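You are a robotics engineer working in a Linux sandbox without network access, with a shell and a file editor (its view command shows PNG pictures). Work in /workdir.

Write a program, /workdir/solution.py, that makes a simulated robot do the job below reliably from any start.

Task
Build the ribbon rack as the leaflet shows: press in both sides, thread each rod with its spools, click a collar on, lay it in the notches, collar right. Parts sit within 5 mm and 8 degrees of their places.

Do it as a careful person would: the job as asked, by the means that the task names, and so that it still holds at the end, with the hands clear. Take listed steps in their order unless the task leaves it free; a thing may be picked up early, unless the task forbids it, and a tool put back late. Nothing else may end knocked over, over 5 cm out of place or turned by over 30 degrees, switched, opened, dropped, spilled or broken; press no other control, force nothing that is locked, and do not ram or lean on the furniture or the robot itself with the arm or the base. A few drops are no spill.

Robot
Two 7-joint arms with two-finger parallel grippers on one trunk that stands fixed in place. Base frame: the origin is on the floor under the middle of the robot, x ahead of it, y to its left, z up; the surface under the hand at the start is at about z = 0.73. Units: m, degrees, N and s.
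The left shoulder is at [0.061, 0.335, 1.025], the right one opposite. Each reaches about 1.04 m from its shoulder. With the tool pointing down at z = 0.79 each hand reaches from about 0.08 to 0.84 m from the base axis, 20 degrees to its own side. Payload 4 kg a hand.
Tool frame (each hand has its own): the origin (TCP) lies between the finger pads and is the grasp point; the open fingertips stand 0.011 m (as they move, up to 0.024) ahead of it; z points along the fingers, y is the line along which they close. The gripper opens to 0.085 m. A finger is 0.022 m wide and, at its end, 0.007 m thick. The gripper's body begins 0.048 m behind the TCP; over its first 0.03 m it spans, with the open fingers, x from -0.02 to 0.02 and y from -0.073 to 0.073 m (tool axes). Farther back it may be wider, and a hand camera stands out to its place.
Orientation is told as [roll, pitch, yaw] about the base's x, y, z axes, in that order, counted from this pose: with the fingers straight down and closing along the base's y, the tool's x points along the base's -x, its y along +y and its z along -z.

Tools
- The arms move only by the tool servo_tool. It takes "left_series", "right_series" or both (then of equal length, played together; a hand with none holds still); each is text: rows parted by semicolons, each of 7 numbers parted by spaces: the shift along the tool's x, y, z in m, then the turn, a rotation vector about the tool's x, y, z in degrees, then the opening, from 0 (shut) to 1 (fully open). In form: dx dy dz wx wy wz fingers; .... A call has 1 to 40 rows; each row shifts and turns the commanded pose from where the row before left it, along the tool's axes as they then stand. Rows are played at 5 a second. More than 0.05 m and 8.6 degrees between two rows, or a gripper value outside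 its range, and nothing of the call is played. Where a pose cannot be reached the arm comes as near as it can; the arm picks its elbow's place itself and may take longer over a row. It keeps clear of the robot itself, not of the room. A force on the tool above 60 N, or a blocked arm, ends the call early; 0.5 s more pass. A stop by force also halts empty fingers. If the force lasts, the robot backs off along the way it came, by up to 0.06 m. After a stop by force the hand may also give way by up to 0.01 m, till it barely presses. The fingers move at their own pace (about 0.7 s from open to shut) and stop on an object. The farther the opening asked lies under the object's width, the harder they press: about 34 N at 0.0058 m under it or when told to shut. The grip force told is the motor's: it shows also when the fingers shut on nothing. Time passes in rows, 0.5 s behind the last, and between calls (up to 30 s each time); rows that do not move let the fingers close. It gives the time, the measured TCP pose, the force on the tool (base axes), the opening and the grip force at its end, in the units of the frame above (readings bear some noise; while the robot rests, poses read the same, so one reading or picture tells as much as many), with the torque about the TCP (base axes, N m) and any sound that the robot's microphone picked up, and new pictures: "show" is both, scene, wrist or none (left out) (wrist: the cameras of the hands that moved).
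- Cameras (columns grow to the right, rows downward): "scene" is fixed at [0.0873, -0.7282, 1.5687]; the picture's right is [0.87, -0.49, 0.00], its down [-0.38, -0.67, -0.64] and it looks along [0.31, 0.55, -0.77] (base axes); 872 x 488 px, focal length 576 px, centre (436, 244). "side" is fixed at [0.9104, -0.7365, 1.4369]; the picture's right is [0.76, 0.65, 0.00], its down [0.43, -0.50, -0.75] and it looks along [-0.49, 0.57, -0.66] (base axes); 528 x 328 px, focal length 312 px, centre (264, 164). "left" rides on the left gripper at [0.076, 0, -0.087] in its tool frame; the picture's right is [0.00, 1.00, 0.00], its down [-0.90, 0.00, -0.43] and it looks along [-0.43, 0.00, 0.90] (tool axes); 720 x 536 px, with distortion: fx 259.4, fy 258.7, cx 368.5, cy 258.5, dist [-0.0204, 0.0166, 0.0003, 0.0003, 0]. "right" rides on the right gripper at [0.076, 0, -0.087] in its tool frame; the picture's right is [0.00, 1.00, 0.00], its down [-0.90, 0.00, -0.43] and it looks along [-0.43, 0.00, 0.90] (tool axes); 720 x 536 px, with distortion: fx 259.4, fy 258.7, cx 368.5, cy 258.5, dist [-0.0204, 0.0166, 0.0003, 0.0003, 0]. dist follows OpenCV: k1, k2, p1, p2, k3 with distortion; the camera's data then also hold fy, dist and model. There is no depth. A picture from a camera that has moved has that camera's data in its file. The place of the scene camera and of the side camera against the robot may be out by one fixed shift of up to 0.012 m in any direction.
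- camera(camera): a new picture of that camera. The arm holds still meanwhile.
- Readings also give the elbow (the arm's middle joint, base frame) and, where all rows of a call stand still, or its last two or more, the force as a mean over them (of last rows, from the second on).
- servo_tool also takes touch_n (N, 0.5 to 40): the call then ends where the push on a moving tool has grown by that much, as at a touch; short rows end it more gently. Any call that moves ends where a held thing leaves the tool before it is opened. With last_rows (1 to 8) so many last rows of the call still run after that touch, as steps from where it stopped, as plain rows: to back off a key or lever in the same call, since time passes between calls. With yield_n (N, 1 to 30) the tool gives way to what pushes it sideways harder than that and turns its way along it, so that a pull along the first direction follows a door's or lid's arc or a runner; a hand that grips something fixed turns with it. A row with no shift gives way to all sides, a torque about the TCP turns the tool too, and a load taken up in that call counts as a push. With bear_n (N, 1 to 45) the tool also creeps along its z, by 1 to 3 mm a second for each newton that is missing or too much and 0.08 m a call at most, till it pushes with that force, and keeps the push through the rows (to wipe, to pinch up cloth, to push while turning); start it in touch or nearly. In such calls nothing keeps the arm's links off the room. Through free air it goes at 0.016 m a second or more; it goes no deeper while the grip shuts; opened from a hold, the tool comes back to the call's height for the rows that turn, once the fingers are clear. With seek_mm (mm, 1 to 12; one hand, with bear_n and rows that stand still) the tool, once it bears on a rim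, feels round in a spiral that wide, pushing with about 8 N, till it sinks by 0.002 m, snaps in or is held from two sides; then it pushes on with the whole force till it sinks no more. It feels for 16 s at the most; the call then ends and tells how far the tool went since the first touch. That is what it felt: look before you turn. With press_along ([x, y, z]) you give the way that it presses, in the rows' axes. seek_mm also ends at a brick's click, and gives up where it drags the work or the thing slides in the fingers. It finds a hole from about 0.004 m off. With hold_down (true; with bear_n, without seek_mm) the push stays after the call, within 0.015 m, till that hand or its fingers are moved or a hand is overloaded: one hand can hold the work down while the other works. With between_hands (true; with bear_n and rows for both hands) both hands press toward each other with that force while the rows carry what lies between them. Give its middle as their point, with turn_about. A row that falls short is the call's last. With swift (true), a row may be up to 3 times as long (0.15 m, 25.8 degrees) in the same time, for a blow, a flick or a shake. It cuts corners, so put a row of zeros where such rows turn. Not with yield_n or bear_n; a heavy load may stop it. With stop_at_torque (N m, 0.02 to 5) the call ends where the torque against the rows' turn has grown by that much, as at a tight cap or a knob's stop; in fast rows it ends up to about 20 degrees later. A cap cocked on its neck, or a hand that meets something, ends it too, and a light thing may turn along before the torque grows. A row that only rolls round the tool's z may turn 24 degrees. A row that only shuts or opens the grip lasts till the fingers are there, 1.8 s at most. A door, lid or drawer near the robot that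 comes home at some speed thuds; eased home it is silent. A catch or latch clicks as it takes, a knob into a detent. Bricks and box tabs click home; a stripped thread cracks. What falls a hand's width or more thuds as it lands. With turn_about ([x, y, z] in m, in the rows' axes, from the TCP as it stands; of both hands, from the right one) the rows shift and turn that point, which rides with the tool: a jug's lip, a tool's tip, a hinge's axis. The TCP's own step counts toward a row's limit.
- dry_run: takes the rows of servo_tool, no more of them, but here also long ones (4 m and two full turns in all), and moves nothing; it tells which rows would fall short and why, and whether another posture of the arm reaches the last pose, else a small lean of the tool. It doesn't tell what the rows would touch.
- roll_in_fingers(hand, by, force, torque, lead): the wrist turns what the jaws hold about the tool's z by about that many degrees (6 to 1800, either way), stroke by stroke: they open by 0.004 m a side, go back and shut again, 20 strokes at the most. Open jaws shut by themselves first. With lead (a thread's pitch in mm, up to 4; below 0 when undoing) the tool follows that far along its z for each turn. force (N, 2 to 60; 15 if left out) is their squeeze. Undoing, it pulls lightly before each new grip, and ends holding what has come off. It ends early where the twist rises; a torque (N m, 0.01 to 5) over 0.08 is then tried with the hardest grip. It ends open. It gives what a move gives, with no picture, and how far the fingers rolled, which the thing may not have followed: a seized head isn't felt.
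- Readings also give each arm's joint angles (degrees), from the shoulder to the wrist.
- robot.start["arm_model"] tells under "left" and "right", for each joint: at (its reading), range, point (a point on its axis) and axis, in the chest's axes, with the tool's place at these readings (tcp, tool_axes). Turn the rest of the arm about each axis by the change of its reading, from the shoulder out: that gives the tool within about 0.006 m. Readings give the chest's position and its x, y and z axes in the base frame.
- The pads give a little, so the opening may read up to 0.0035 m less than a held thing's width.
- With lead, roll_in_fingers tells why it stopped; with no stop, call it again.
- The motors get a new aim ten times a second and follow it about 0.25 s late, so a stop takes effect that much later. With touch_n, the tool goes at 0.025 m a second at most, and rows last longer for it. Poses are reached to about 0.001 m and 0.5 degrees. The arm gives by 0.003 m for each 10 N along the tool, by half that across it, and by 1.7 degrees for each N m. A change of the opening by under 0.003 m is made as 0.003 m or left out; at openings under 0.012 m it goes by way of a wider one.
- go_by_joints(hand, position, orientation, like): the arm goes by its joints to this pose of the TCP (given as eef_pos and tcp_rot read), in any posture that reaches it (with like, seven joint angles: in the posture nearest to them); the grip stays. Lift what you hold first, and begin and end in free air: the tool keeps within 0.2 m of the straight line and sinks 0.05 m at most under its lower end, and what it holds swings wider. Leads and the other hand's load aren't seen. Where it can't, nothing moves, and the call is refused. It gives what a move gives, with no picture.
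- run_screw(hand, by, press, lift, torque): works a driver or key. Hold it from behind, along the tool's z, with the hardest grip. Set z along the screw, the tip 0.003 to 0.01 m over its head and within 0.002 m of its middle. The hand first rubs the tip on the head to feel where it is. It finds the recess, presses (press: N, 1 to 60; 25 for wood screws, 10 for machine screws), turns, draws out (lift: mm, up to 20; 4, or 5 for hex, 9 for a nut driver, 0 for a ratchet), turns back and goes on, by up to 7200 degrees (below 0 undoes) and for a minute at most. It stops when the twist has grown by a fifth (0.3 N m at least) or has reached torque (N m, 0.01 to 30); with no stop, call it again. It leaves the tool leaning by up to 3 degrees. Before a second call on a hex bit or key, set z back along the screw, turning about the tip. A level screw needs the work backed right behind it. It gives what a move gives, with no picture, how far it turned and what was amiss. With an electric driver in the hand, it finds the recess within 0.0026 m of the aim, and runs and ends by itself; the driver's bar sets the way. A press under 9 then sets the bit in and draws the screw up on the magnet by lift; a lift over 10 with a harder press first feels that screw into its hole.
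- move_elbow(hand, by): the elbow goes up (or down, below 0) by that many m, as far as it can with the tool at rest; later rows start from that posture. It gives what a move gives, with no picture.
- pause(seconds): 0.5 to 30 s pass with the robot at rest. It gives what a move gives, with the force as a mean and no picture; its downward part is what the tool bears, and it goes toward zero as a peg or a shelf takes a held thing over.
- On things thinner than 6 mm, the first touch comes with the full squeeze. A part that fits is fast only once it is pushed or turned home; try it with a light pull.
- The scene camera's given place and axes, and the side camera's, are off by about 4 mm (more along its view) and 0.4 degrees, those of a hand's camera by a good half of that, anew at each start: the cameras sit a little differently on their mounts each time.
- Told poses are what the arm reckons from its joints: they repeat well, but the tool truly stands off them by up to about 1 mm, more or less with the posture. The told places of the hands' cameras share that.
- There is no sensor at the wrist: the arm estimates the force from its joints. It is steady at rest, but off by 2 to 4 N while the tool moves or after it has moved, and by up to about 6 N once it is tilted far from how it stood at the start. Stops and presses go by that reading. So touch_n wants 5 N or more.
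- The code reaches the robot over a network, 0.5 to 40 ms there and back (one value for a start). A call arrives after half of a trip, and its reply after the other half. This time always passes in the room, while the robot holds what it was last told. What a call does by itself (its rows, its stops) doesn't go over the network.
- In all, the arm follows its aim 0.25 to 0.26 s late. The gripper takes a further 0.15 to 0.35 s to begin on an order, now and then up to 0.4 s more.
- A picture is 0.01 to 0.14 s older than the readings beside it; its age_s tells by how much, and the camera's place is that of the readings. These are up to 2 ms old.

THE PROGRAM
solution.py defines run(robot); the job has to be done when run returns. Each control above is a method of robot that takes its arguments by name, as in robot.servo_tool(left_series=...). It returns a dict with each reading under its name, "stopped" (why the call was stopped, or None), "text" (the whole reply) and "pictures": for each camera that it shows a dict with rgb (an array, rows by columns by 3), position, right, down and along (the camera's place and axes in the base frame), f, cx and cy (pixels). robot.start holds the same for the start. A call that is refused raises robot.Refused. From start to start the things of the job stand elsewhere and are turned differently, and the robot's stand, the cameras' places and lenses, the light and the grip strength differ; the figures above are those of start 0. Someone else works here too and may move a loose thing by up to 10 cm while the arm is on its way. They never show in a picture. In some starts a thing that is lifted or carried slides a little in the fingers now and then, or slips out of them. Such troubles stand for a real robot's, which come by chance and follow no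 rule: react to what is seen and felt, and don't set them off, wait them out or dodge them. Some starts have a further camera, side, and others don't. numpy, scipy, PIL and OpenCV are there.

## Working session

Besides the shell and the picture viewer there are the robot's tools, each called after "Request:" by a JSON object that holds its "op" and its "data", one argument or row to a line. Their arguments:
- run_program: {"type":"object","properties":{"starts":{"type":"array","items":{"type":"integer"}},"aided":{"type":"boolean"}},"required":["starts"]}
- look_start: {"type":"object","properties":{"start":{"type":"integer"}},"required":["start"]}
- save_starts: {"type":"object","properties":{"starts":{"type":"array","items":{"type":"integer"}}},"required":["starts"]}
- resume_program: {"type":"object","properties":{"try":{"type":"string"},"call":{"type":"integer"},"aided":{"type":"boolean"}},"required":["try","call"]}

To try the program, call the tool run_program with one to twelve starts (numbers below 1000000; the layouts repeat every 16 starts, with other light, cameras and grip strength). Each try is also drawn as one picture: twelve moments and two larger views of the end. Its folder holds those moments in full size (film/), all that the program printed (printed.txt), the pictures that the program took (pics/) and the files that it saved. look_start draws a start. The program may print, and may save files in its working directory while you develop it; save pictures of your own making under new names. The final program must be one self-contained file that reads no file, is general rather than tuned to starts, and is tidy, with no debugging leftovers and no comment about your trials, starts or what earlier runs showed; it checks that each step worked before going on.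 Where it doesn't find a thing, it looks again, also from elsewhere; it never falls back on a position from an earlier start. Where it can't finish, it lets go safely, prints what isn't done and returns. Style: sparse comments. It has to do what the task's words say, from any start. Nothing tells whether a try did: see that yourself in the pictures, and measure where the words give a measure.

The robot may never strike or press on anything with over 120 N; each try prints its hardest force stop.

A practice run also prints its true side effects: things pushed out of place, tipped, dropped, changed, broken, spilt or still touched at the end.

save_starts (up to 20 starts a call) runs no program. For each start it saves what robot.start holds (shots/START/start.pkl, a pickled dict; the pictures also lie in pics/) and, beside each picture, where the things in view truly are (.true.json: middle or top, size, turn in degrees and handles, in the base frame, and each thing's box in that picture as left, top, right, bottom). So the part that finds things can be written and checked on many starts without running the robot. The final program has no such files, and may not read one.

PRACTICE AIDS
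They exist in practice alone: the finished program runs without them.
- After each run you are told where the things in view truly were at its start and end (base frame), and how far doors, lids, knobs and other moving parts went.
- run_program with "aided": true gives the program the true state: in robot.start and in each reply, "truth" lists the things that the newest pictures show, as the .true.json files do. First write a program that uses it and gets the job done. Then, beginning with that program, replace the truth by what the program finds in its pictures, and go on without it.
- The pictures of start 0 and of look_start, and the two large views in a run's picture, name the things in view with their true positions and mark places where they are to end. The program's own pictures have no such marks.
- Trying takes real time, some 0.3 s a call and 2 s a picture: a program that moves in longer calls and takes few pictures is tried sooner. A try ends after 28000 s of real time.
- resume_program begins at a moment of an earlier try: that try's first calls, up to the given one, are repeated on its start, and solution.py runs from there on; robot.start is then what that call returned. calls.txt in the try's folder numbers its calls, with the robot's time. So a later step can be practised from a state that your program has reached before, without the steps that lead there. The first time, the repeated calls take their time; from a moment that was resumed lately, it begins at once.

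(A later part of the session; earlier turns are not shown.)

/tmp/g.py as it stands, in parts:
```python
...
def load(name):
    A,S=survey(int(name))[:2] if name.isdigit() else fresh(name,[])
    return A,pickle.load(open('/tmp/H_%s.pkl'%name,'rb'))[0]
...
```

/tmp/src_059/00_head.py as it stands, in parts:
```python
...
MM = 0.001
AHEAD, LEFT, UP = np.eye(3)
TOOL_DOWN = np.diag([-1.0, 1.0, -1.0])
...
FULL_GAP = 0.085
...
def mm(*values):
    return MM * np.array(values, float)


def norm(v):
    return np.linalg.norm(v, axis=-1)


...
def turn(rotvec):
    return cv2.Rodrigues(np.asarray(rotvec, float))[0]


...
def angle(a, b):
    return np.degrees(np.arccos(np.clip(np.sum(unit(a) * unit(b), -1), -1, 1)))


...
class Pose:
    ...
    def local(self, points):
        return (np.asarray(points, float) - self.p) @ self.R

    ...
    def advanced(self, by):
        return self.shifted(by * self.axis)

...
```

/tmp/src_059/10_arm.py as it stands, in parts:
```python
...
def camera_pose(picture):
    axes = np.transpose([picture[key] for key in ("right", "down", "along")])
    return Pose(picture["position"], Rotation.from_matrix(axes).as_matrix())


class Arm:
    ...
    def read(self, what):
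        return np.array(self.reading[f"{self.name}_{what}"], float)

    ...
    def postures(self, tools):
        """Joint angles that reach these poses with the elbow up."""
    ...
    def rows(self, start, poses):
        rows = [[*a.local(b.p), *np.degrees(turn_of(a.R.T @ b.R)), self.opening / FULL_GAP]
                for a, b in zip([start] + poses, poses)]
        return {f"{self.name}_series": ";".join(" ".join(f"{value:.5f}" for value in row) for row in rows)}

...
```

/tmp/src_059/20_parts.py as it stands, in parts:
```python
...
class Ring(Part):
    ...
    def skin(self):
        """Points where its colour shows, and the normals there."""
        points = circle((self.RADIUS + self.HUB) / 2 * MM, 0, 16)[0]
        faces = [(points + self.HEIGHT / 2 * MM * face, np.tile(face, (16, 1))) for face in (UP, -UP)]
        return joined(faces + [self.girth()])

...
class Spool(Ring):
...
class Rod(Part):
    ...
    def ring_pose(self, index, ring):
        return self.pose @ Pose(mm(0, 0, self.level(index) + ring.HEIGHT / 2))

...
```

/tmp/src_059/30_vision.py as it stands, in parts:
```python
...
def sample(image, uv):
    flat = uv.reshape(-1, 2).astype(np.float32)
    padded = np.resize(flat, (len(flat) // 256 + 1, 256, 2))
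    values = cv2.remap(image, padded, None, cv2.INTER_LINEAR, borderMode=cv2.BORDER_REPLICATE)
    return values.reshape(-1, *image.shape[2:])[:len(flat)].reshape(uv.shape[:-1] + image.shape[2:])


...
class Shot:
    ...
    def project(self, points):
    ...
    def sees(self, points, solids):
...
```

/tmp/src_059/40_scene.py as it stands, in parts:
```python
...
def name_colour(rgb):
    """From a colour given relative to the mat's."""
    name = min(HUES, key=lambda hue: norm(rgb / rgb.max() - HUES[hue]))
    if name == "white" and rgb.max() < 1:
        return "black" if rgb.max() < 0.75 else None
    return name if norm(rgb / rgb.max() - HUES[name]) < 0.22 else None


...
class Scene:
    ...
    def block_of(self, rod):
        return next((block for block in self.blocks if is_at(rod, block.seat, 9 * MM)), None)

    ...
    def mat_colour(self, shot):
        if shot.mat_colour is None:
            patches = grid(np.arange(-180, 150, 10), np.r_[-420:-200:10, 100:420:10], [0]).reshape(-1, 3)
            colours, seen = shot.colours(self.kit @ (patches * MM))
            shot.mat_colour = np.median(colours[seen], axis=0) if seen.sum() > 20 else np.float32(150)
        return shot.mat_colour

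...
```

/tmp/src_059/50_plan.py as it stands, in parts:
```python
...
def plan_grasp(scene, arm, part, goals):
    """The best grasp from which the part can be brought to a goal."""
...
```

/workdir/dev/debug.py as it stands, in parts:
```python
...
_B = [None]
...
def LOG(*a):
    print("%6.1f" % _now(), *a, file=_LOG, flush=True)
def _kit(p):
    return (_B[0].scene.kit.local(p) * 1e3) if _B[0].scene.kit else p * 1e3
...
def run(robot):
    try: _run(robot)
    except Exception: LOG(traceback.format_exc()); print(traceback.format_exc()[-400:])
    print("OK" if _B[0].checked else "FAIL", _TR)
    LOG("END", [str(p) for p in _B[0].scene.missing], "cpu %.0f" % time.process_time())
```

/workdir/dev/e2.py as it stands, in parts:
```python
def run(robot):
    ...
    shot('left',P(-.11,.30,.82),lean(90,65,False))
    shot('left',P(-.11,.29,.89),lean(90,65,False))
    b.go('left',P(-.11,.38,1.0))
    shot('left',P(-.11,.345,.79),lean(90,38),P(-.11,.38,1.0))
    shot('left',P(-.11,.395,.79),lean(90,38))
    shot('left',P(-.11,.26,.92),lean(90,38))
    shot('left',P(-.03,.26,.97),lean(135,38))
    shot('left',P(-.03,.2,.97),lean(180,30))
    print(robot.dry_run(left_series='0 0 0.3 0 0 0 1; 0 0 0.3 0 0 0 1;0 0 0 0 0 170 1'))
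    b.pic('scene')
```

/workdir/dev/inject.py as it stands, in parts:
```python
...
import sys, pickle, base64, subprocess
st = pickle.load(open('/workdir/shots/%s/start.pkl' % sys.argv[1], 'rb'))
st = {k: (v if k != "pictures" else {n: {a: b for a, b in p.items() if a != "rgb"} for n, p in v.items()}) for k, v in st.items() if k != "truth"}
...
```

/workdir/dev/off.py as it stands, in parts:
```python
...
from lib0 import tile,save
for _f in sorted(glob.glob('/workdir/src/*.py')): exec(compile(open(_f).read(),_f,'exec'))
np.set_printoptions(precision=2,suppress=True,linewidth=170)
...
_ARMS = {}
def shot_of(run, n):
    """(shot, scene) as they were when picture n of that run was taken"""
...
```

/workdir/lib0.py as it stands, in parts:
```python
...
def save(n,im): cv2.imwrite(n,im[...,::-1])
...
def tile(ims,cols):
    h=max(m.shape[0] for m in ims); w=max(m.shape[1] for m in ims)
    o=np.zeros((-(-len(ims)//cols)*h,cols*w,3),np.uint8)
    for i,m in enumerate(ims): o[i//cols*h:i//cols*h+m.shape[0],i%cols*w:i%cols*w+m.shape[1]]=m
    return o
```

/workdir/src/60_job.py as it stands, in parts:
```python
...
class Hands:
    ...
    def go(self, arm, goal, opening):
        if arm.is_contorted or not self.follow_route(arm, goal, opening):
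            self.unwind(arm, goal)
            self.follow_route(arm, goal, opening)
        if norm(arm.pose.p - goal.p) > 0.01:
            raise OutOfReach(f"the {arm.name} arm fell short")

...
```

```bash
cd /workdir && cat dev/anchor145.py; ls runs/059_start158/pics | tail -n +150 | grep png | tr '\n' ' '; grep -c camera runs/059_start158/calls.txt; grep camera runs/059_start158/calls.txt | awk '{printf "%s(%s) ", $1, $2}'; tail -3 runs/059_start158/calls.txt; cat /tmp/poses.py; cat lib0.py | head -40
```

```text
def _anchor(self, shots):
    self.base.pose = Pose([0.4753, -0.0485, 0.7565])
    adjust([Guess(self.base, 5, (0.2, 0.2, 2))], shots, [], 6 * MM)
    self.lay_out()
Scene.anchor = _anchor
337_right.png 340_right.png 343_right.png 348_right.png 351_right.png 355_right.png 359_right.png 362_right.png 367_left.png 370_left.png 373_left.png 376_left.png 380_left.png 383_left.png 386_left.png 389_left.png 394_right.png 397_right.png 400_right.png 409_right.png 412_right.png 415_right.png 420_right.png 423_right.png 428_left.png 432_left.png 435_left.png 438_left.png 442_left.png 446_left.png 449_left.png 452_left.png 457_right.png 460_right.png 463_right.png 467_right.png 470_right.png 473_right.png 476_right.png 481_right.png 486_left.png 490_left.png 493_left.png 496_left.png 500_left.png 503_left.png 506_left.png 509_left.png 514_right.png 517_right.png 520_right.png 523_right.png 527_right.png 530_right.png 534_right.png 537_right.png 542_left.png 546_left.png 549_left.png 553_left.png 130
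5(8.8) 8(11.9) 11(20.4) 14(23.0) 18(34.6) 22(45.0) 27(56.4) 31(66.7) 34(68.8) 37(74.2) 40(110.0) 44(120.4) 47(122.4) 50(127.8) 55(135.2) 58(137.9) 61(142.3) 65(152.7) 69(180.0) 72(182.2) 75(184.4) 78(186.3) 81(188.9) 84(205.0) 91(222.3) 100(236.9) 104(245.5) 112(263.1) 118(273.4) 122(279.0) 129(290.1) 131(292.2) 142(307.2) 146(310.9) 156(325.6) 159(333.1) 163(344.1) 167(353.9) 172(365.5) 176(375.5) 179(377.7) 182(382.8) 187(406.9) 190(409.1) 193(411.3) 196(413.0) 199(421.4) 202(433.8) 209(446.4) 211(448.5) 217(457.4) 220(461.4) 227(471.9) 229(473.9) 238(486.3) 242(492.5) 249(504.9) 255(519.1) 258(551.5) 261(554.6) 264(558.6) 268(569.0) 273(580.0) 277(590.1) 280(592.2) 283(596.0) 286(628.8) 289(632.7) 292(634.7) 295(640.8) 300(648.6) 303(650.9) 306(654.7) 310(664.3) 313(697.0) 316(701.1) 320(712.9) 323(716.7) 328(725.4) 331(727.8) 334(730.1) 337(735.1) 340(771.3) 343(774.9) 346(777.2) 349(780.5) 354(787.6) 357(793.6) 360(798.0) 368(806.5) 371(839.3) 374(842.3) 378(853.3) 381(856.5) 386(867.5) 390(877.7) 393(879.7) 396(885.2) 399(921.7) 403(932.6) 406(935.3) 409(942.4) 414(949.2) 417(952.2) 420(955.7) 423(964.2) 426(996.9) 429(1004.8) 432(1007.7) 436(1019.2) 441(1030.0) 445(1039.8) 448(1041.9) 451(1046.9) 454(1082.1) 457(1084.8) 460(1087.0) 463(1089.2) 468(1096.9) 471(1099.7) 474(1102.8) 477(1111.2) 480(1143.8) 483(1148.2) 487(1159.4) 490(1168.1) 495(1181.0) 499(1193.8) 502(1196.1) 505(1201.8) 507 1236.1 s servo_tool
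508 1236.1 s dry_run
509 1237.2 s servo_tool
exec(open('/workdir/dev/off.py').read())
import json,os
run='/workdir/runs/'+sys.argv[1]; lo,hi=map(float,sys.argv[2:4]); kit=np.array(list(map(float,sys.argv[4:7])))
times=[l.split()[:2] for l in open(run+'/calls.txt') if 'camera' in l]
lens={h:Pose(CAMERA_ON_TOOL,TOOL_DOWN.T@camera_pose(json.load(open(run+'/pics/000_%s.json'%h))).R) for h in('left','right')}
files=[f for f in sorted(glob.glob(run+'/pics/*.json'),key=lambda f:int(os.path.basename(f).split('_')[0])) if not os.path.basename(f).startswith('000')]
for f,t in zip(files,times):
    if lo<float(t[1])<hi:
        tool=camera_pose(json.load(open(f)))@lens[f[:-5].split('_')[-1]].inv; back=-tool.axis
        print(os.path.basename(f)[:-5],*t,((tool.p-kit)*1e3).round(),'az%d tilt%d cam%+.1f'%(np.degrees(np.arctan2(back[1],back[0]))%360,angle(back,UP),tool.R[2,0]))
import numpy as np, pickle, json, cv2
def load(i):
    return pickle.load(open(f'/workdir/shots/{i}/start.pkl','rb'))
def truth(i):
    return json.load(open(f'/workdir/shots/{i}/pics/000_scene.true.json'))['things']
def proj(c,P):
    P=np.asarray(P,float)-np.asarray(c['position'])
    x=P@np.asarray(c['right']); y=P@np.asarray(c['down']); z=P@np.asarray(c['along'])
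    x=x/z;y=y/z
    if 'dist' in c:
        k1,k2,p1,p2,k3=c['dist']; r=x*x+y*y; g=1+k1*r+k2*r*r+k3*r**3
        x,y=x*g+2*p1*x*y+p2*(r+2*x*x), y*g+p1*(r+2*y*y)+2*p2*x*y
    return np.stack([c['cx']+c['f']*x,c['cy']+c.get('fy',c['f'])*y],-1)
def ortho(c,x0,x1,y0,y1,z,res):
    xs=np.arange(x1,x0,-res); ys=np.arange(y1,y0,-res)
    X,Y=np.meshgrid(xs,ys,indexing='ij')
    uv=proj(c,np.stack([X,Y,np.full_like(X,z)],-1)).astype(np.float32)
    return cv2.remap(c['rgb'],uv[...,0],uv[...,1],cv2.INTER_CUBIC)
def save(n,im): cv2.imwrite(n,im[...,::-1])
import glob
def pk(run):
    fs=sorted(glob.glob(f'/workdir/runs/{run}*/p[0-9]*.pkl')); return [pickle.load(open(f,'rb')) for f in fs]
def plane(c,o,u,v,ur,vr,res,grid=.01,gain=1):
    us=np.arange(ur[0],ur[1],res); vs=np.arange(vr[1],vr[0],-res)
    U,V=np.meshgrid(us,vs)
    P=np.array(o)+U[...,None]*np.array(u)+V[...,None]*np.array(v)
    uv=proj(c,P).astype(np.float32)
    im=cv2.remap(c['rgb'],uv[...,0],uv[...,1],cv2.INTER_CUBIC)
    im=np.clip(im*float(gain),0,255).astype(np.uint8)
    if grid:
        ov=im.copy()
        for g in np.arange(np.ceil(ur[0]/grid),ur[1]/grid):
            x=int(round((g*grid-ur[0])/res)); cv2.line(ov,(x,0),(x,im.shape[0]),(0,255,255),1)
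        for g in np.arange(np.ceil(vr[0]/grid),vr[1]/grid):
            y=int(round((vr[1]-g*grid)/res)); cv2.line(ov,(0,y),(im.shape[1],y),(0,255,255),1)
        im=cv2.addWeighted(im,.75,ov,.25,0)
        for g in np.arange(np.ceil(ur[0]/grid),ur[1]/grid):
            x=int(round((g*grid-ur[0])/res)); cv2.putText(im,'%d'%round(g*grid*1e3),(x+1,10),0,.35,(255,255,0),1)
        for g in np.arange(np.ceil(vr[0]/grid),vr[1]/grid):
            y=int(round((vr[1]-g*grid)/res)); cv2.putText(im,'%d'%round(g*grid*1e3),(1,y-1),0,.35,(255,255,0),1)
```

View /workdir/runs/059_start158/film.png

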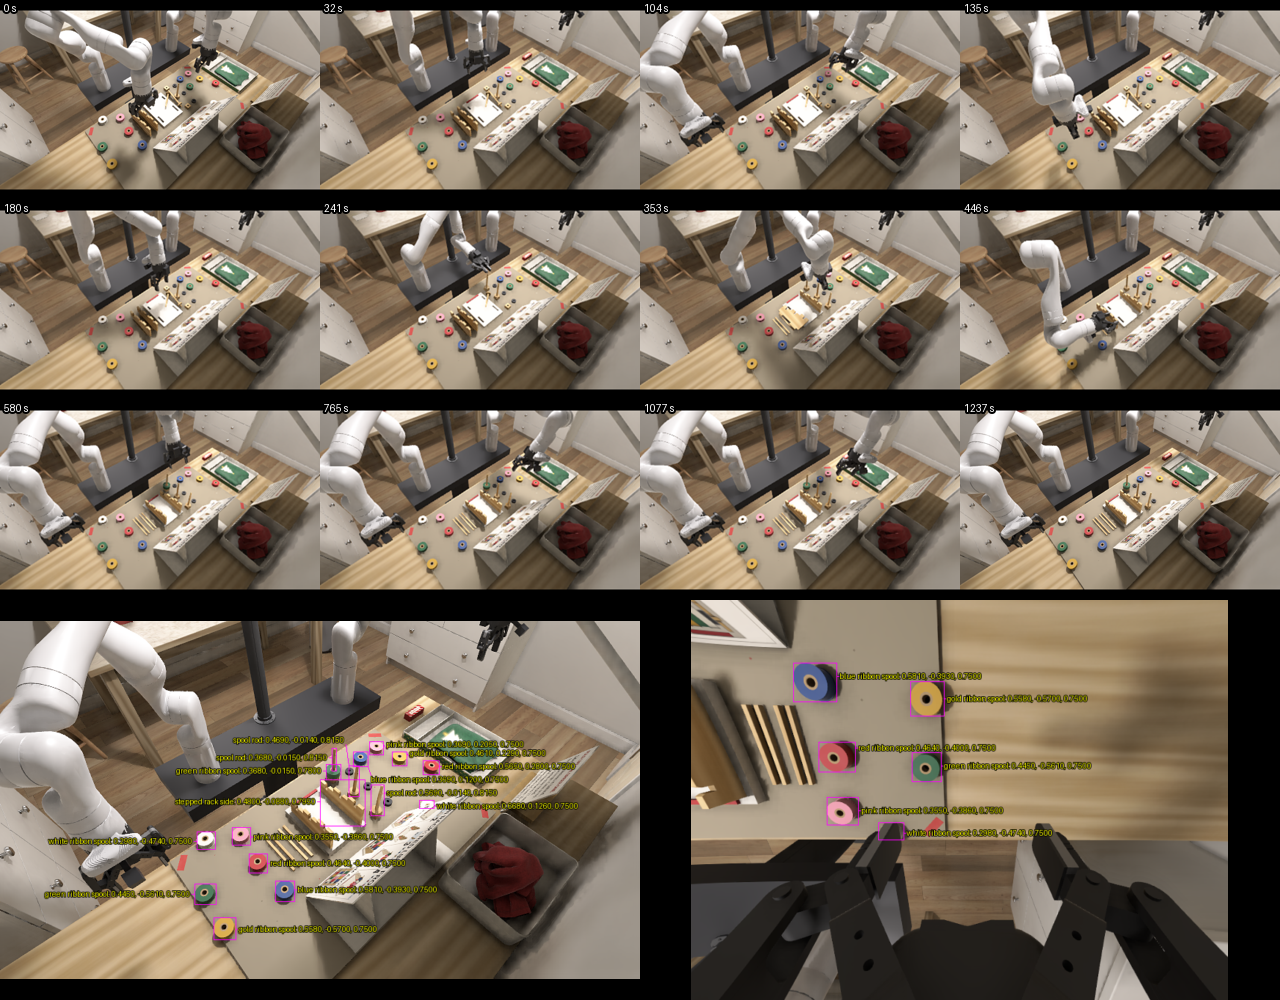

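```bash
cd /workdir && cat runs/059_start158/pics/006_right.json; echo; python3 /tmp/poses.py 059_start158 0 700 0.476 -0.149 0.739; python3 - <<'E'
import pickle
s=pickle.load(open('/workdir/shots/158/start.pkl','rb')); print([k for k in s])
E
```

```text
{"position": [0.55, -0.0805, 1.1596], "right": [0.8645, 0.4981, 0.0669], "down": [0.4593, -0.8371, 0.2969], "along": [0.2039, -0.226, -0.9526], "f": 259.4, "cx": 368.5, "cy": 258.5, "fy": 258.7, "dist": [-0.0204, 0.0166, 0.0003, 0.0003, 0], "model": "radial", "age_s": 0.05}
006_right 5 8.8 [111.  17. 324.] az275 tilt9 cam+0.1
010_right 8 11.9 [  79. -111.  275.] az177 tilt20 cam-0.3
014_right 11 20.4 [  73. -222.  220.] az40 tilt24 cam+0.4
017_right 14 23.0 [ -75. -216.  244.] az126 tilt3 cam-0.0
022_right 18 34.6 [-109.  109.  234.] az173 tilt19 cam-0.2
027_right 22 45.0 [ 51.  75. 259.] az295 tilt24 cam-0.2
034_left 27 56.4 [-85. 174. 247.] az189 tilt23 cam-0.2
039_left 31 66.7 [  0. 322. 236.] az139 tilt2 cam-0.0
042_left 34 68.8 [ 36. 238. 261.] az76 tilt29 cam-0.4
046_left 37 74.2 [ 57. 209. 268.] az39 tilt14 cam-0.0
051_left 40 110.0 [-86. 171. 248.] az189 tilt23 cam-0.2
056_left 44 120.4 [ -1. 320. 237.] az141 tilt2 cam-0.0
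059_left 47 122.4 [ 36. 238. 263.] az76 tilt29 cam-0.4
063_left 50 127.8 [ 57. 208. 268.] az39 tilt14 cam-0.0
069_right 55 135.2 [  31. -330.  244.] az344 tilt11 cam-0.0
072_right 58 137.9 [-101. -268.  233.] az233 tilt26 cam+0.3
075_right 61 142.3 [-108.  108.  236.] az175 tilt19 cam-0.2
081_right 65 152.7 [ 51.  75. 260.] az295 tilt24 cam-0.2
087_right 69 180.0 [-26.  14. 206.] az170 tilt15 cam-0.2
090_right 72 182.2 [ 29.  42. 202.] az83 tilt16 cam-0.0
093_right 75 184.4 [ 40. -43. 191.] az314 tilt10 cam+0.2
096_right 78 186.3 [ 80. -53. 197.] az336 tilt23 cam+0.3
099_right 81 188.9 [ -26. -114.  168.] az254 tilt30 cam+0.5
103_right 84 205.0 [29. 98. 89.] az289 tilt6 cam-0.0
111_right 91 222.3 [-116.  134.   85.] az176 tilt82 cam-1.0
121_right 100 236.9 [-117.  134.   96.] az176 tilt82 cam-1.0
126_right 104 245.5 [-10.  43. 107.] az308 tilt9 cam+0.2
135_right 112 263.1 [ 91. 120. 147.] az262 tilt69 cam-0.9
141_right 118 273.4 [ 91. 120. 160.] az263 tilt69 cam-0.9
146_right 122 279.0 [  24. -126.  136.] az11 tilt0 cam-0.0
153_right 129 290.1 [ 24.  39. 107.] az189 tilt0 cam+0.0
155_right 131 292.2 [ 28.  39. 110.] az359 tilt2 cam-0.0
167_right 142 307.2 [ 28.  61. 133.] az4 tilt2 cam-0.0
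172_right 146 310.9 [  25. -176.  135.] az276 tilt0 cam-0.0
182_right 156 325.6 [  30. -313.  251.] az2 tilt10 cam-0.1
186_right 159 333.1 [ -77. -214.  255.] az115 tilt5 cam-0.0
190_right 163 344.1 [-81.  88. 237.] az216 tilt13 cam-0.2
195_right 167 353.9 [ 51.  76. 264.] az296 tilt23 cam-0.2
200_left 172 365.5 [-91. 180. 255.] az184 tilt23 cam-0.3
205_left 176 375.5 [  1. 300. 234.] az258 tilt2 cam+0.0
208_left 179 377.7 [ 52. 257. 258.] az71 tilt33 cam-0.4
211_left 182 382.8 [ 63. 214. 282.] az42 tilt15 cam-0.1
217_right 187 406.9 [-38. -38. 201.] az169 tilt15 cam-0.2
220_right 190 409.1 [ 19.  -3. 200.] az81 tilt17 cam-0.0
223_right 193 411.3 [ 28. -95. 194.] az315 tilt10 cam+0.2
226_right 196 413.0 [ 73. -91. 195.] az342 tilt22 cam+0.3
230_right 199 421.4 [  4. -81. 203.] az263 tilt13 cam-0.1
233_right 202 433.8 [ 64. -38. 104.] az90 tilt20 cam+0.3
241_right 209 446.4 [  64. -140.  126.] az270 tilt59 cam-0.9
243_right 211 448.5 [  64. -144.  125.] az269 tilt63 cam-0.9
249_right 217 457.4 [  64. -144.  148.] az269 tilt63 cam-0.9
252_right 220 461.4 [  24. -127.  135.] az127 tilt0 cam+0.0
260_right 227 471.9 [ 26. -41. 107.] az265 tilt0 cam+0.0
262_right 229 473.9 [ 27. -41. 110.] az4 tilt3 cam-0.1
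271_right 238 486.3 [ 28. -62. 134.] az0 tilt3 cam-0.1
275_right 242 492.5 [ -9. 266.  83.] az300 tilt30 cam+0.5
283_right 249 504.9 [-88.  79. 185.] az290 tilt30 cam+0.5
289_right 255 519.1 [-106.  130.  184.] az290 tilt30 cam+0.5
293_right 258 551.5 [  41. -329.  254.] az343 tilt12 cam+0.0
296_right 261 554.6 [-107. -252.  234.] az227 tilt21 cam+0.1
299_right 264 558.6 [-118.  105.  244.] az174 tilt19 cam-0.2
303_right 268 569.0 [ 54.  65. 257.] az295 tilt26 cam-0.3
309_left 273 580.0 [-59. 172. 242.] az192 tilt19 cam-0.3
313_left 277 590.1 [ -9. 325. 240.] az148 tilt4 cam-0.1
316_left 280 592.2 [ 48. 240. 258.] az71 tilt30 cam-0.4
319_left 283 596.0 [ 39. 162. 277.] az11 tilt7 cam-0.1
323_left 286 628.8 [-126.  161.  206.] az191 tilt30 cam+0.4
326_left 289 632.7 [ 19. 355. 228.] az79 tilt10 cam-0.1
329_left 292 634.7 [ 41. 281. 249.] az78 tilt37 cam-0.4
332_left 295 640.8 [100. 196. 273.] az56 tilt21 cam+0.1
337_right 300 648.6 [  11. -343.  220.] az317 tilt7 cam+0.1
340_right 303 650.9 [-100. -286.  233.] az235 tilt31 cam+0.4
343_right 306 654.7 [-53.  34. 252.] az234 tilt26 cam-0.2
348_right 310 664.3 [ 30.  55. 258.] az281 tilt26 cam-0.3
351_right 313 697.0 [  60. -165.  234.] az61 tilt31 cam+0.5
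['stopped', 'text', 'time_s', 'left_eef_pos', 'left_tcp_rot', 'left_contact_force', 'left_ft_torque', 'left_finger_gap', 'left_finger_force', 'left_joint angles', 'left_elbow', 'right_eef_pos', 'right_tcp_rot', 'right_contact_force', 'right_ft_torque', 'right_finger_gap', 'right_finger_force', 'right_joint angles', 'right_elbow', 'chest position', 'chest axes', 'pictures', 'arm_model']
```

```bash
cd /workdir && cat > dev/replay.py <<'E'
"""usage: replay.py RUN [slip after picture index...]: feeds a run's recorded pictures to the program offline."""
import sys, glob, json, os, pickle
from PIL import Image
RUN = '/workdir/runs/' + sys.argv[1]; SLIPS = set(map(int, sys.argv[2:]))
os.makedirs('/workdir/runs/replay', exist_ok=True); os.chdir('/workdir/runs/replay')
for f in glob.glob('*.pkl'): os.remove(f)
SRC = os.environ.get('SRC', '/workdir/src')
for _f in sorted(glob.glob(SRC + '/*.py')) + ['/workdir/dev/debug.py']: exec(compile(open(_f).read(), _f, 'exec'))
FILES = [f for f in sorted(glob.glob(RUN + '/pics/*.json'), key=lambda f: int(os.path.basename(f).split('_')[0])) if not os.path.basename(f).startswith('000')]
TIMES = [float(l.split()[1]) for l in open(RUN + '/calls.txt') if 'camera' in l]
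class Fake:
    class Refused(Exception): pass
    def __init__(s):
        s.start = pickle.load(open('/workdir/shots/%s/start.pkl' % RUN.split('start')[1], 'rb'))
        s.r = {k: v for k, v in s.start.items() if k != 'pictures'}; s.k = 0; s.slipped = set()
    def put(s, h, pose, gap=None):
        arm = _B[0].arms[h]; s.r = dict(s.r, text='', stopped=None)
        s.r[h + '_eef_pos'] = pose.p.tolist()
        s.r[h + '_tcp_rot'] = Rotation.from_matrix(pose.R @ TOOL_DOWN).as_euler('xyz', degrees=True).tolist()
        s.r[h + '_joint angles'] = (arm.postures([pose])[0] * arm.signs).tolist()
        if gap is not None: s.r[h + '_finger_gap'] = gap
        return s.r
    def pose(s, h):
        return Pose(s.r[h + '_eef_pos'], Rotation.from_euler('xyz', s.r[h + '_tcp_rot'], degrees=True).as_matrix() @ TOOL_DOWN)
    def dry_run(s, **k): return dict(text='')
    def go_by_joints(s, hand, position, orientation, like):
        return s.put(hand, Pose(position, Rotation.from_euler('xyz', orientation, degrees=True).as_matrix() @ TOOL_DOWN))
    def servo_tool(s, **k):
        h = 'left' if 'left_series' in k else 'right'; p = s.pose(h); arm = _B[0].arms[h]
        for row in k[h + '_series'].split(';'):
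            v = np.array(row.split(), float); p = p @ Pose(v[:3], turn(np.radians(v[3:6])))
        gap, f = v[6] * FULL_GAP, sys._getframe()
        names = {}
        while f: names[f.f_code.co_name] = f.f_locals; f = f.f_back
        width = arm.width if arm.held else names['take'].get('width') if 'take' in names else None
        if width: gap = max(gap, width - 1.5 * MM)
        if arm.held and s.k - 1 in SLIPS and 'follow_route' in names: gap = 0
        r = s.put(h, p, gap)
        if 'press' in names: r['text'] = 'heard: a snap'
        return r
    def camera(s, camera):
        if s.k >= min(len(FILES), int(os.environ.get('LAST', 9999))): LOG('out of pictures'); os._exit(0)
        f = FILES[s.k]; s.r['time_s'] = TIMES[s.k]; s.k += 1
        pic = json.load(open(f)); pic['rgb'] = np.array(Image.open(f[:-4] + 'png').convert('RGB'))
        h = f[:-5].split('_')[-1]
        if h != camera: LOG('DIVERGED at', f); os._exit(0)
        arm = _B[0].arms[h]; tool = camera_pose(pic) @ arm.lens.inv
        off = norm(tool.p - arm.pose.p)
        if off > 0.02: LOG('  (off by %d mm at %s)' % (off * 1e3, os.path.basename(f)))
        arm.reading = s.put(h, tool); arm.bias[:] = 0
        if arm.held: arm.held.pose = tool @ arm.hold
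        return dict(pictures={h: pic})
_rv = Scene.review
def _review(self, shots):
    _rv(self, shots); LOG('  blocks', *[_kit(b.pose.p) for b in self.blocks], 'rods', *[(_kit(r.pose.p), round(angle(r.pose.axis, UP), 1)) for r in self.rods if r.pose])
Scene.review = _review
run(Fake())
E
LAST=72 timeout 570 python3 dev/replay.py 059_start158 33; cut -c1-230 runs/replay/log.txt | grep -v "  shot \|^ *[0-9.]*      "
```

```text
   0.0 SURVEY
  74.2   search missing pink spool | rods (array([-73.5, 124.7,  13.8]), array([15.3, 13. , 39.8])) (array([ -6.4, 135.2,   3.8]), array([ -6.4, 135.7, 148.8])) (array([ 71.1, 102.7,  13.7]), array([-70.7, 115.4,  40.9]))
  74.2 LOOK_AGAIN
 152.7   review 66/44 83/44 79/44 90/44 0/0 0/0 81/44 95/44 94/909 78/527 74/524 77/620 73/672 73/722 89/410 91/431 89/418 89/601 83/456 84/346 91/549 88/242 81/568 90/479 85/211 78/289 81/285 76/428 lost
 152.7   blocks [-105.9  135.5   21.9] [ -6. 135.  22.] [ 94.  135.3  21.9] rods (array([-73.6, 125.2,  13.4]), np.float64(80.0)) (array([ -6.3, 135.7,   3.3]), np.float64(0.1)) (array([ 71.2, 103.1,  13.1]), np.float64(79.0))
 152.7   search pink spool None
 188.9   search pink spool (array([-118.2, -231.4,   14.7]), array([-0., -0.,  1.]))
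 188.9 STAND 2
 188.9   TAKE rod [  0.3 109.5  26.9] 2.44 right az290 tilt6 cam-0.1 in part [ 7.6 -2.3 43.1] open 19
 205.0   fit rod 74/143 moved [ 0.3 -0.5 -0.5] tilt 78.9
 222.3   fit block 81/44 moved [ 0.  -0.4 -1.5] tilt 0.0
 222.3   measure az176 tilt82 cam-1.0 hold [0.3 0.1 0.5] [-0.   0.4  0. ] gap 9.5 supports 26/80 16/30 25/81 11/35 32/77 17/43 81/44
 222.3   lower None
 236.9   fit rod 73/105 moved [-0.9 -0.3 -1.1] tilt 0.0
 236.9 STAND 1
 236.9   TAKE rod [-29.2  69.3  26.1] 1.73 right az308 tilt9 cam+0.2 in part [-11.3   8.5 107.1] open 27
 245.5   fit rod 87/129 moved [ 0.4 -0.5 -0.6] tilt 79.9
 263.1   fit block 50/44 moved [ 0.1 -1.1 -0.9] tilt 0.0
 263.1   measure az262 tilt69 cam-0.9 hold [-0.5  0.1 -1.5] [ 0.  -0.2 -0. ] gap 9.5 supports 6/104 23/105 14/75 28/99 17/67 43/98 50/44
 263.1   lower None
 273.4   fit rod 88/102 moved [-0.1 -0.8 -0.8] tilt 0.0
 273.4 PRESS_SIDE left
 273.4   TAKE side [   3.9 -124.9   47.8] 1.12 right az66 tilt0 cam-0.0 in part [22.  0. 76.] open 18
 279.0   fit side 86/125 moved [ 0.2 -0.  -0.1] tilt 0.0
 290.1   fit base 94/120 moved [ 0.6 -0.4 -0.1] tilt 0.1
 290.1   measure az192 tilt0 cam+0.0 hold [-1.1  0.1  2.6] [0.  2.9 0. ] gap 8.5 supports 22/57 11/55 29/41 36/41 36/41 29/41 94/120
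 292.2   fit base 96/124 moved [ 0.5  0.4 -0.1] tilt 0.0
 292.2   measure az359 tilt2 cam-0.0 hold [-0. -0.  0.] [ 0. -0.  0.] gap 8.5 supports 29/53 26/50 26/41 22/42 31/41 23/41 96/124
 292.2   lower None
 292.2   press True
 307.2   fit base 91/220 moved [ 0.2 -0.2 -0.3] tilt 0.0
 307.2 PRESS_SIDE right
 307.2   TAKE side [   3.9 -174.9   47.8] 0.02 right az68 tilt0 cam-0.0 in part [22.  0. 76.] open 26
 310.9   fit side 84/125 moved [ 0.1 -0.1 -0.2] tilt 0.0
 310.9 TROUBLE press_side the side slipped out of the fingers
 310.9 LOOK_AGAIN
 382.8   review 0/0 0/0 0/0 0/0 0/0 0/0 0/0 0/0 69/1476 76/656 76/765 78/629 88/427 91/466 89/464 89/683 90/141 81/487 91/561 88/403 79/604 85/490 91/488 85/433 77/299 79/299 76/428 lost
 382.8   blocks [-105.9  135.5   21.9] [ -6. 135.  22.] [ 94.  135.3  21.9] rods (array([ 94.3, 135.5,   3.2]), np.float64(0.0)) (array([ -6.3, 135.6,   3.3]), np.float64(0.0)) (array([-106.4,  135.7,    3.5]), np.float64(0.1))
 382.8   search side (array([  4.1, -84.5,  21.7]), array([-0. ,  1. ,  0.2]))
 382.8 STAND 1
 382.8   TAKE side [  4.1 -84.5  21.7] -4.02 right az90 tilt20 cam+0.3 in part [ 61.5 -13.9  98. ] open 77
 406.9   (off by 140 mm at 217_right.json)
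 406.9   fit side 65/146 moved [-0.4 -0.1  0.3] tilt 80.4
 409.1   (off by 161 mm at 220_right.json)
 409.1   measure az81 tilt17 cam-0.0 hold [0. 0. 0.] [0. 0. 0.] gap 59.5 supports 14/114 15/122 10/131 19/57 23/60 15/55 25/58
 409.1 TROUBLE stand the side cannot be made out in the fingers
 409.1 PUT_AWAY <__main__.Arm object at 0x7f7b3b98a710>
 411.3   (off by 89 mm at 223_right.json)
 411.3   measure az315 tilt10 cam+0.2 hold [0. 0. 0.] [0. 0. 0.] gap 59.5 supports 7/127 8/131 9/133 13/55 16/57 18/54 14/57
 413.0   (off by 385 mm at 226_right.json)
 413.0   measure az342 tilt22 cam+0.3 hold [0. 0. 0.] [0. 0. 0.] gap 59.5 supports 11/125 11/127 10/128 17/53 17/53 11/62 12/58
 413.0 LOOK_AGAIN
 421.4   (off by 220 mm at 230_right.json)
 433.8   (off by 240 mm at 233_right.json)
 446.4   (off by 325 mm at 241_right.json)
 448.5   (off by 267 mm at 243_right.json)
 457.4 DIVERGED at /workdir/runs/059_start158/pics/249_right.json
```

```bash
cd /workdir && python3 - <<'E'
s=open('dev/replay.py').read()
s=s.replace("run(Fake())","""_se = Scene.search
def _search(self, shots):
    if str(_B[0].robot.k) in os.environ.get('DROP', '').split(','): return LOG('  (search skipped)')
    _se(self, shots)
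Scene.search = _search
run(Fake())""")
open('dev/replay.py','w').write(s)
E
DROP=42 LAST=76 timeout 575 python3 dev/replay.py 059_start158 33; cut -c1-230 runs/replay/log.txt | grep -v "  shot \|^ *[0-9.]*      " | sed -n '/^ 382.8/,$p'
```

```text
 382.8   review 0/0 0/0 0/0 0/0 0/0 0/0 0/0 0/0 69/1476 76/656 76/765 78/629 88/427 91/466 89/464 89/683 90/141 81/487 91/561 88/403 79/604 85/490 91/488 85/433 77/299 79/299 76/428 lost
 382.8   blocks [-105.9  135.5   21.9] [ -6. 135.  22.] [ 94.  135.3  21.9] rods (array([ 94.3, 135.5,   3.2]), np.float64(0.0)) (array([ -6.3, 135.6,   3.3]), np.float64(0.0)) (array([-106.4,  135.7,    3.5]), np.float64(0.1))
 382.8   (search skipped)
 406.9   (off by 35 mm at 217_right.json)
 409.1   (off by 34 mm at 220_right.json)
 411.3   (off by 35 mm at 223_right.json)
 413.0   (off by 27 mm at 226_right.json)
 421.4   (off by 47 mm at 230_right.json)
 421.4   search side (array([  3.9, -84.4,  22. ]), array([-0. ,  1. ,  0.2]))
 421.4 STAND 1
 421.4   TAKE side [  3.9 -84.4  22. ] -4.20 right az91 tilt20 cam+0.3 in part [ 61.5 -13.9  98. ] open 77
 433.8   fit side 71/122 moved [ 0.6 -0.2 -0.2] tilt 80.6
 446.4   fit rails 94/96 moved [ 0.5 -1.6 -1.4] tilt 0.0
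 446.4   measure az270 tilt59 cam-0.9 hold [-0.1  0.1  3.2] [-0.4  3.4  0.4] gap 59.5 supports 23/121 16/123 38/56 37/60 28/59 19/56 94/96
 448.5   fit rails 96/96 moved [ 0.3 -0.7  0.4] tilt 0.0
 448.5   measure az269 tilt63 cam-0.9 hold [ 0.  -0.   0.1] [-0.1 -0.   0. ] gap 59.5 supports 20/119 12/127 40/55 26/56 29/55 12/59 96/96
 448.5   lower None
 457.4   fit side 82/133 moved [ 0.2 -1.8 -0.8] tilt 0.0
 457.4 PRESS_SIDE right
 457.4   TAKE side [   3.6 -125.8   47.7] 0.71 right az14 tilt0 cam-0.0 in part [22. -0. 76.] open 26
 461.4   fit side 85/125 moved [ 0.4  1.  -0. ] tilt 0.0
 471.9   fit base 79/173 moved [0.3 0.  0.1] tilt 0.1
 471.9   measure az278 tilt0 cam-0.0 hold [-0.9  0.1  2.7] [0.  3.5 0. ] gap 8.5 supports 31/53 17/54 22/27 28/41 36/42 18/41 79/173
 473.9   fit base 79/178 moved [-0.1 -0.3 -0. ] tilt 0.1
 473.9   measure az4 tilt3 cam-0.1 hold [ 0. -0. -0.] [0. 0. 0.] gap 8.5 supports 32/53 22/47 35/41 26/41 29/41 23/41 79/178
 473.9   lower None
 473.9   press True
 486.3   fit base 83/289 moved [ 0.8  0.3 -0. ] tilt 0.1
 486.3 THREAD rod
 486.3   TAKE green spool [-10.7 270.6   9.8] 0.47 right az300 tilt29 cam+0.5 in part [ 1.7 -3.  13.1] open 66
 492.5   fit green spool 94/93 moved [ 0.3 -1.   0.1] tilt 0.0
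 504.9   fit rod 85/113 moved [-0.6 -0.2  0.3] tilt 0.0
 504.9   measure az290 tilt30 cam+0.5 hold [-0.4  0.1  0.2] [ 0.1 -0.9  0. ] gap 48.5 supports 91/82 91/82 65/89 83/85 44/89 40/85 85/113
 504.9   lower None
 519.1   fit rod 70/98 moved [-0.2 -0.7 -0.7] tilt 0.0
 519.1 THREAD rod
 519.1 TROUBLE thread there is no room to take the next part
 519.1 LOOK_AGAIN
 596.0   review 0/0 0/0 0/0 0/0 0/0 0/0 0/0 0/0 73/1976 76/712 75/677 81/747 81/753 46/685 81/748 83/439 90/432 90/415 84/421 83/405 91/547 88/483 77/503 84/421 90/485 87/506 77/303 81/419 76/436 lost
 596.0   blocks [-105.9  135.5   21.9] [ -6. 135.  22.] [ 94.  135.3  21.9] rods (array([ 94.4, 135.6,   3.2]), np.float64(0.1)) (array([ -6.2, 135.6,   3.3]), np.float64(0.1)) (array([-107. ,  134.8,    3.3]), np.float64(0.5))
 596.0   search
 596.0 THREAD rod
 596.0 TROUBLE thread there is no room to take the next part
 596.0 LOOK_AGAIN
 664.3   review 0/0 0/0 0/0 0/0 0/0 0/0 0/0 0/0 74/2016 75/673 73/619 81/761 81/761 49/689 81/763 90/372 91/382 89/399 83/481 81/504 91/558 86/403 83/592 83/481 87/318 81/354 79/298 79/303 78/510 lost
 664.3   blocks [-105.9  135.5   21.9] [ -6. 135.  22.] [ 94.  135.3  21.9] rods (array([ 94.4, 135.7,   3.1]), np.float64(0.1)) (array([ -6.1, 135.7,   3.4]), np.float64(0.1)) (array([-106.8,  134.9,    3.5]), np.float64(0.4))
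 664.3   search
 664.3 THREAD rod
 664.3 TROUBLE thread there is no room to take the next part
 664.3 LOOK_AGAIN
 701.1 out of pictures
```

```bash
cd /workdir && ls runs/replay | tail -22 | tr '\n' ' '; cat > /tmp/d158.py <<'E'
exec(open('/workdir/dev/off.py').read())
s,W=shot_of('replay',58)
A=_ARMS['/workdir/runs/replay']
shot_of('replay',37); s,W=shot_of('replay',58)
for p in W.parts: print(p, W.kit.local(p.centre)*1e3, p.pose.axis)
rod=next(r for r in W.rods if r.rings); rod.pose=W.block_of(rod).seat
print([str(r) for r in rod.rings], W.rows, rod.row)
goals=lambda ring:[(40*l, rod.ring_pose(1,ring).advanced(l)) for l in mm(4,12,22,35)]
for ring in W.rings:
    if ring.colour==W.rows[rod.row][1]:
        for a in A.values():
            print(ring, a.name, plan_grasp(W,a,ring,goals(ring)).cost, plan_grasp(W,a,ring,[(0,ring.pose)]).cost)
E
python3 /tmp/d158.py
```

```text
s055.pkl s056.pkl s057.pkl s058.pkl s059.pkl s060.pkl s061.pkl s062.pkl s063.pkl s064.pkl s065.pkl s066.pkl s067.pkl s068.pkl s069.pkl s070.pkl s071.pkl s072.pkl s073.pkl s074.pkl s075.pkl start.pkl block [-105.88  135.47   21.95] [ 0. -0.  1.]
block [ -6. 135.  22.] [0. 0. 1.]
block [ 93.98 135.33  21.91] [-0. -0.  1.]
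rails [   3.39 -124.      8.97] [0. 0. 1.]
rails [   4.43 -174.27    9.04] [0. 0. 1.]
base [ 2.01  0.27 16.71] [-0.  0.  1.]
rod [ 94.3  135.49  75.68] [-0.  0.  1.]
rod [ -6.34 135.59  75.84] [-0. -0.  1.]
rod [-105.88  135.47   76.45] [ 0. -0.  1.]
collar [ 89.76 200.01   4.93] [0. 0. 1.]
collar [-90.93 200.33   4.58] [-0.  0.  1.]
collar [ -0.61 200.27   4.49] [0. 0. 1.]
pink spool [-120.46 -235.58   11.18] [0. 0. 1.]
gold spool [-13.52 380.11   9.77] [-0. -0.  1.]
blue spool [-105.95  270.7     9.81] [-0.  0.  1.]
blue spool [ 106.02 -243.05   10.06] [-0.  0.  1.]
white spool [193.92 276.6    9.89] [-0. -0.  1.]
pink spool [-120.44 -235.45   10.98] [-0. -0.  1.]
red spool [ 90.83 431.12  10.02] [-0. -0.  1.]
red spool [ -11.26 -249.83   10.45] [0. 0. 1.]
gold spool [  82.73 -420.36    9.99] [-0.  0.  1.]
green spool [ -30.64 -410.95   10.34] [-0.  0.  1.]
white spool [-105.81  356.03   10.  ] [ 0. -0.  1.]
['green spool'] [['green', 'pink', 'gold', 'blue', 'black'], ['blue', 'white', 'pink', 'red', 'black'], ['red', 'gold', 'green', 'white', 'black']] 0
pink spool left inf inf
pink spool right inf inf
pink spool left inf inf
pink spool right inf inf
```

```bash
cd /workdir && cat > /tmp/d158b.py <<'E'
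exec(open('/workdir/dev/off.py').read())
s,W=shot_of('replay',58)
shots=[shot_of('replay',i)[0] for i in range(18)]
shot_of('replay',37); shot_of('replay',58)
sp=Spool('x'); ims=[]
for name,p in (('pinkA',(-106,356,10)),('pinkB',(-120.4,-235.5,11)),('whiteA',(194,276.6,10)),('whiteB',(-178,-325,10))):
    pose=Pose(W.kit@mm(*p)); pts,nor=pose@sp.skin()[0],sp.skin()[1]
    for i,sh in enumerate(shots):
        seen=sh.sees(pts,[])&(angle(sh.pose.p-pts,nor)<68)
        if seen.sum()>3:
            c=sample(sh.image,sh.project(pts))[seen]; m=np.median(c/W.mat_colour(sh),axis=0)
            raw=pickle.load(open('/workdir/runs/replay/s%03d.pkl'%i,'rb'))['pic']['rgb']
            print(name,i,sh.arm.name,seen.sum(),'raw',np.median(sample(np.float32(raw),sh.project(pts))[seen],axis=0),'mat',W.mat_colour(sh),m,m/m.max(),name_colour(m))
            if i<10:
                u=sh.project(pose.p).astype(int); ims.append(cv2.resize(cv2.copyMakeBorder(raw,60,60,60,60,0)[u[1]+20:u[1]+100,u[0]+20:u[0]+100],None,fx=2,fy=2))
save('/workdir/v/x.png',tile(ims,7))
E
python3 /tmp/d158b.py
```

```text
pinkA 4 right 23 raw [254.82 200.94 220.88] mat [204.57 184.13 159.51] [1.26 1.11 1.4 ] [0.9  0.79 1.  ] white
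pinkA 5 right 24 raw [253.95 190.89 207.61] mat [201.35 181.83 157.14] [1.29 1.08 1.35] [0.96 0.8  1.  ] pink
pinkA 7 left 16 raw [254.38 191.93 222.3 ] mat [178.41 163.47 144.72] [1.66 1.36 1.78] [0.93 0.76 1.  ] pink
pinkA 9 left 22 raw [160.71 103.19 118.71] mat [151.02 136.15 122.58] [1.04 0.74 0.94] [1.   0.71 0.91] pink
pinkA 11 left 16 raw [232.59 170.86 198.24] mat [178.46 163.53 144.97] [1.68 1.34 1.76] [0.95 0.76 1.  ] pink
pinkA 13 left 22 raw [151.92  95.77 110.79] mat [151.47 137.15 123.15] [1.  0.7 0.9] [1.  0.7 0.9] pink
pinkA 16 right 23 raw [254.38 185.72 204.31] mat [203.56 182.84 158.14] [1.36 1.1  1.4 ] [0.97 0.79 1.  ] pink
pinkA 17 right 24 raw [250.76 180.68 197.24] mat [202.87 183.22 158.37] [1.35 1.08 1.35] [1.  0.8 1. ] pink
pinkB 0 right 23 raw [250.17 161.72 179.19] mat [176.4  157.03 135.6 ] [1.35 0.98 1.26] [1.   0.73 0.93] pink
pinkB 2 right 20 raw [237.73 156.73 172.55] mat [225.15 198.89 170.36] [1.57 1.17 1.5 ] [1.   0.75 0.96] pink
pinkB 3 right 16 raw [228.12 150.55 165.83] mat [205.86 183.54 155.61] [1.5  1.11 1.44] [1.   0.74 0.96] pink
pinkB 6 left 24 raw [240.79 159.22 186.98] mat [198.11 182.25 167.33] [1.31 0.95 1.2 ] [1.   0.72 0.92] pink
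pinkB 8 left 25 raw [235.39 168.61 183.16] mat [211.69 189.2  157.36] [1.34 1.09 1.41] [0.95 0.77 1.  ] pink
pinkB 9 left 24 raw [244.29 163.69 186.15] mat [151.02 136.15 122.58] [1.59 1.18 1.48] [1.   0.74 0.93] pink
pinkB 10 left 24 raw [247.88 166.39 194.34] mat [198.07 182.84 167.69] [1.3  0.95 1.2 ] [1.   0.73 0.93] pink
pinkB 12 left 25 raw [215.28 154.98 168.65] mat [212.81 190.85 158.05] [1.34 1.08 1.41] [0.95 0.77 1.  ] pink
pinkB 13 left 24 raw [240.36 160.93 182.04] mat [151.47 137.15 123.15] [1.59 1.18 1.47] [1.   0.74 0.93] pink
pinkB 14 right 20 raw [240.06 158.65 174.75] mat [211.08 189.88 161.57] [1.48 1.09 1.41] [1.   0.74 0.95] pink
pinkB 15 right 16 raw [253.36 167.81 184.77] mat [182.33 164.18 139.86] [1.49 1.09 1.41] [1.   0.74 0.95] pink
whiteA 0 right 21 raw [254.79 254.53 251.47] mat [176.4  157.03 135.6 ] [1.38 1.55 1.77] [0.78 0.87 1.  ] white
whiteA 1 right 23 raw [253.72 247.35 241.05] mat [124.82 105.05  88.1 ] [2.12 2.45 2.85] [0.74 0.86 1.  ] white
whiteA 4 right 24 raw [254.49 254.2  252.74] mat [204.57 184.13 159.51] [1.26 1.4  1.6 ] [0.79 0.87 1.  ] white
whiteA 5 right 23 raw [254.53 254.38 252.75] mat [201.35 181.83 157.14] [1.3  1.44 1.65] [0.79 0.87 1.  ] white
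whiteA 6 left 24 raw [254.33 254.23 254.2 ] mat [198.11 182.25 167.33] [1.38 1.5  1.64] [0.85 0.92 1.  ] white
whiteA 7 left 16 raw [246.99 243.58 248.52] mat [178.41 163.47 144.72] [1.61 1.73 2.  ] [0.81 0.87 1.  ] white
whiteA 8 left 21 raw [154.86 147.43 142.35] mat [211.69 189.2  157.36] [0.9  0.96 1.12] [0.81 0.86 1.  ] white
whiteA 9 left 16 raw [247.57 245.55 251.44] mat [151.02 136.15 122.58] [1.61 1.77 2.01] [0.8  0.88 1.  ] white
whiteA 10 left 24 raw [254.01 253.53 253.58] mat [198.07 182.84 167.69] [1.34 1.45 1.58] [0.85 0.92 1.  ] white
whiteA 11 left 15 raw [223.98 222.02 225.56] mat [178.46 163.53 144.97] [1.61 1.74 2.  ] [0.81 0.87 1.  ] white
whiteA 12 left 21 raw [139.16 134.16 131.69] mat [212.81 190.85 158.05] [0.89 0.96 1.12] [0.79 0.85 1.  ] white
whiteA 13 left 16 raw [241.69 239.13 243.95] mat [151.47 137.15 123.15] [1.59 1.75 1.98] [0.8  0.88 1.  ] white
whiteA 16 right 24 raw [254.97 254.29 246.7 ] mat [203.56 182.84 158.14] [1.36 1.51 1.69] [0.8  0.89 1.  ] white
whiteA 17 right 23 raw [254.   247.25 241.25] mat [202.87 183.22 158.37] [1.37 1.48 1.67] [0.82 0.89 1.  ] white
whiteB 0 right 23 raw [254.69 245.12 235.93] mat [176.4  157.03 135.6 ] [1.38 1.5  1.66] [0.83 0.9  1.  ] white
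whiteB 2 right 23 raw [237.14 227.76 218.73] mat [225.15 198.89 170.36] [1.57 1.7  1.9 ] [0.82 0.89 1.  ] white
whiteB 3 right 16 raw [229.17 220.03 211.94] mat [205.86 183.54 155.61] [1.51 1.62 1.84] [0.82 0.88 1.  ] white
whiteB 6 left 5 raw [166.91 156.6  153.54] mat [198.11 182.25 167.33] [0.91 0.93 0.99] [0.92 0.94 1.  ] None
whiteB 8 left 25 raw [247.41 235.95 235.4 ] mat [211.69 189.2  157.36] [1.38 1.48 1.77] [0.78 0.84 1.  ] white
whiteB 9 left 7 raw [183.88 175.35 172.1 ] mat [151.02 136.15 122.58] [1.19 1.26 1.37] [0.86 0.92 1.  ] white
whiteB 10 left 7 raw [179.57 172.71 168.75] mat [198.07 182.84 167.69] [0.94 0.98 1.05] [0.9  0.94 1.  ] white
whiteB 12 left 25 raw [224.85 215.39 214.56] mat [212.81 190.85 158.05] [1.37 1.45 1.75] [0.79 0.83 1.  ] white
whiteB 13 left 8 raw [178.75 169.98 165.27] mat [151.47 137.15 123.15] [1.18 1.24 1.35] [0.88 0.92 1.  ] white
whiteB 14 right 23 raw [242.59 232.72 224.33] mat [211.08 189.88 161.57] [1.5  1.6  1.81] [0.83 0.88 1.  ] white
whiteB 15 right 16 raw [254.86 246.28 237.3 ] mat [182.33 164.18 139.86] [1.5  1.61 1.82] [0.82 0.88 1.  ] white
```

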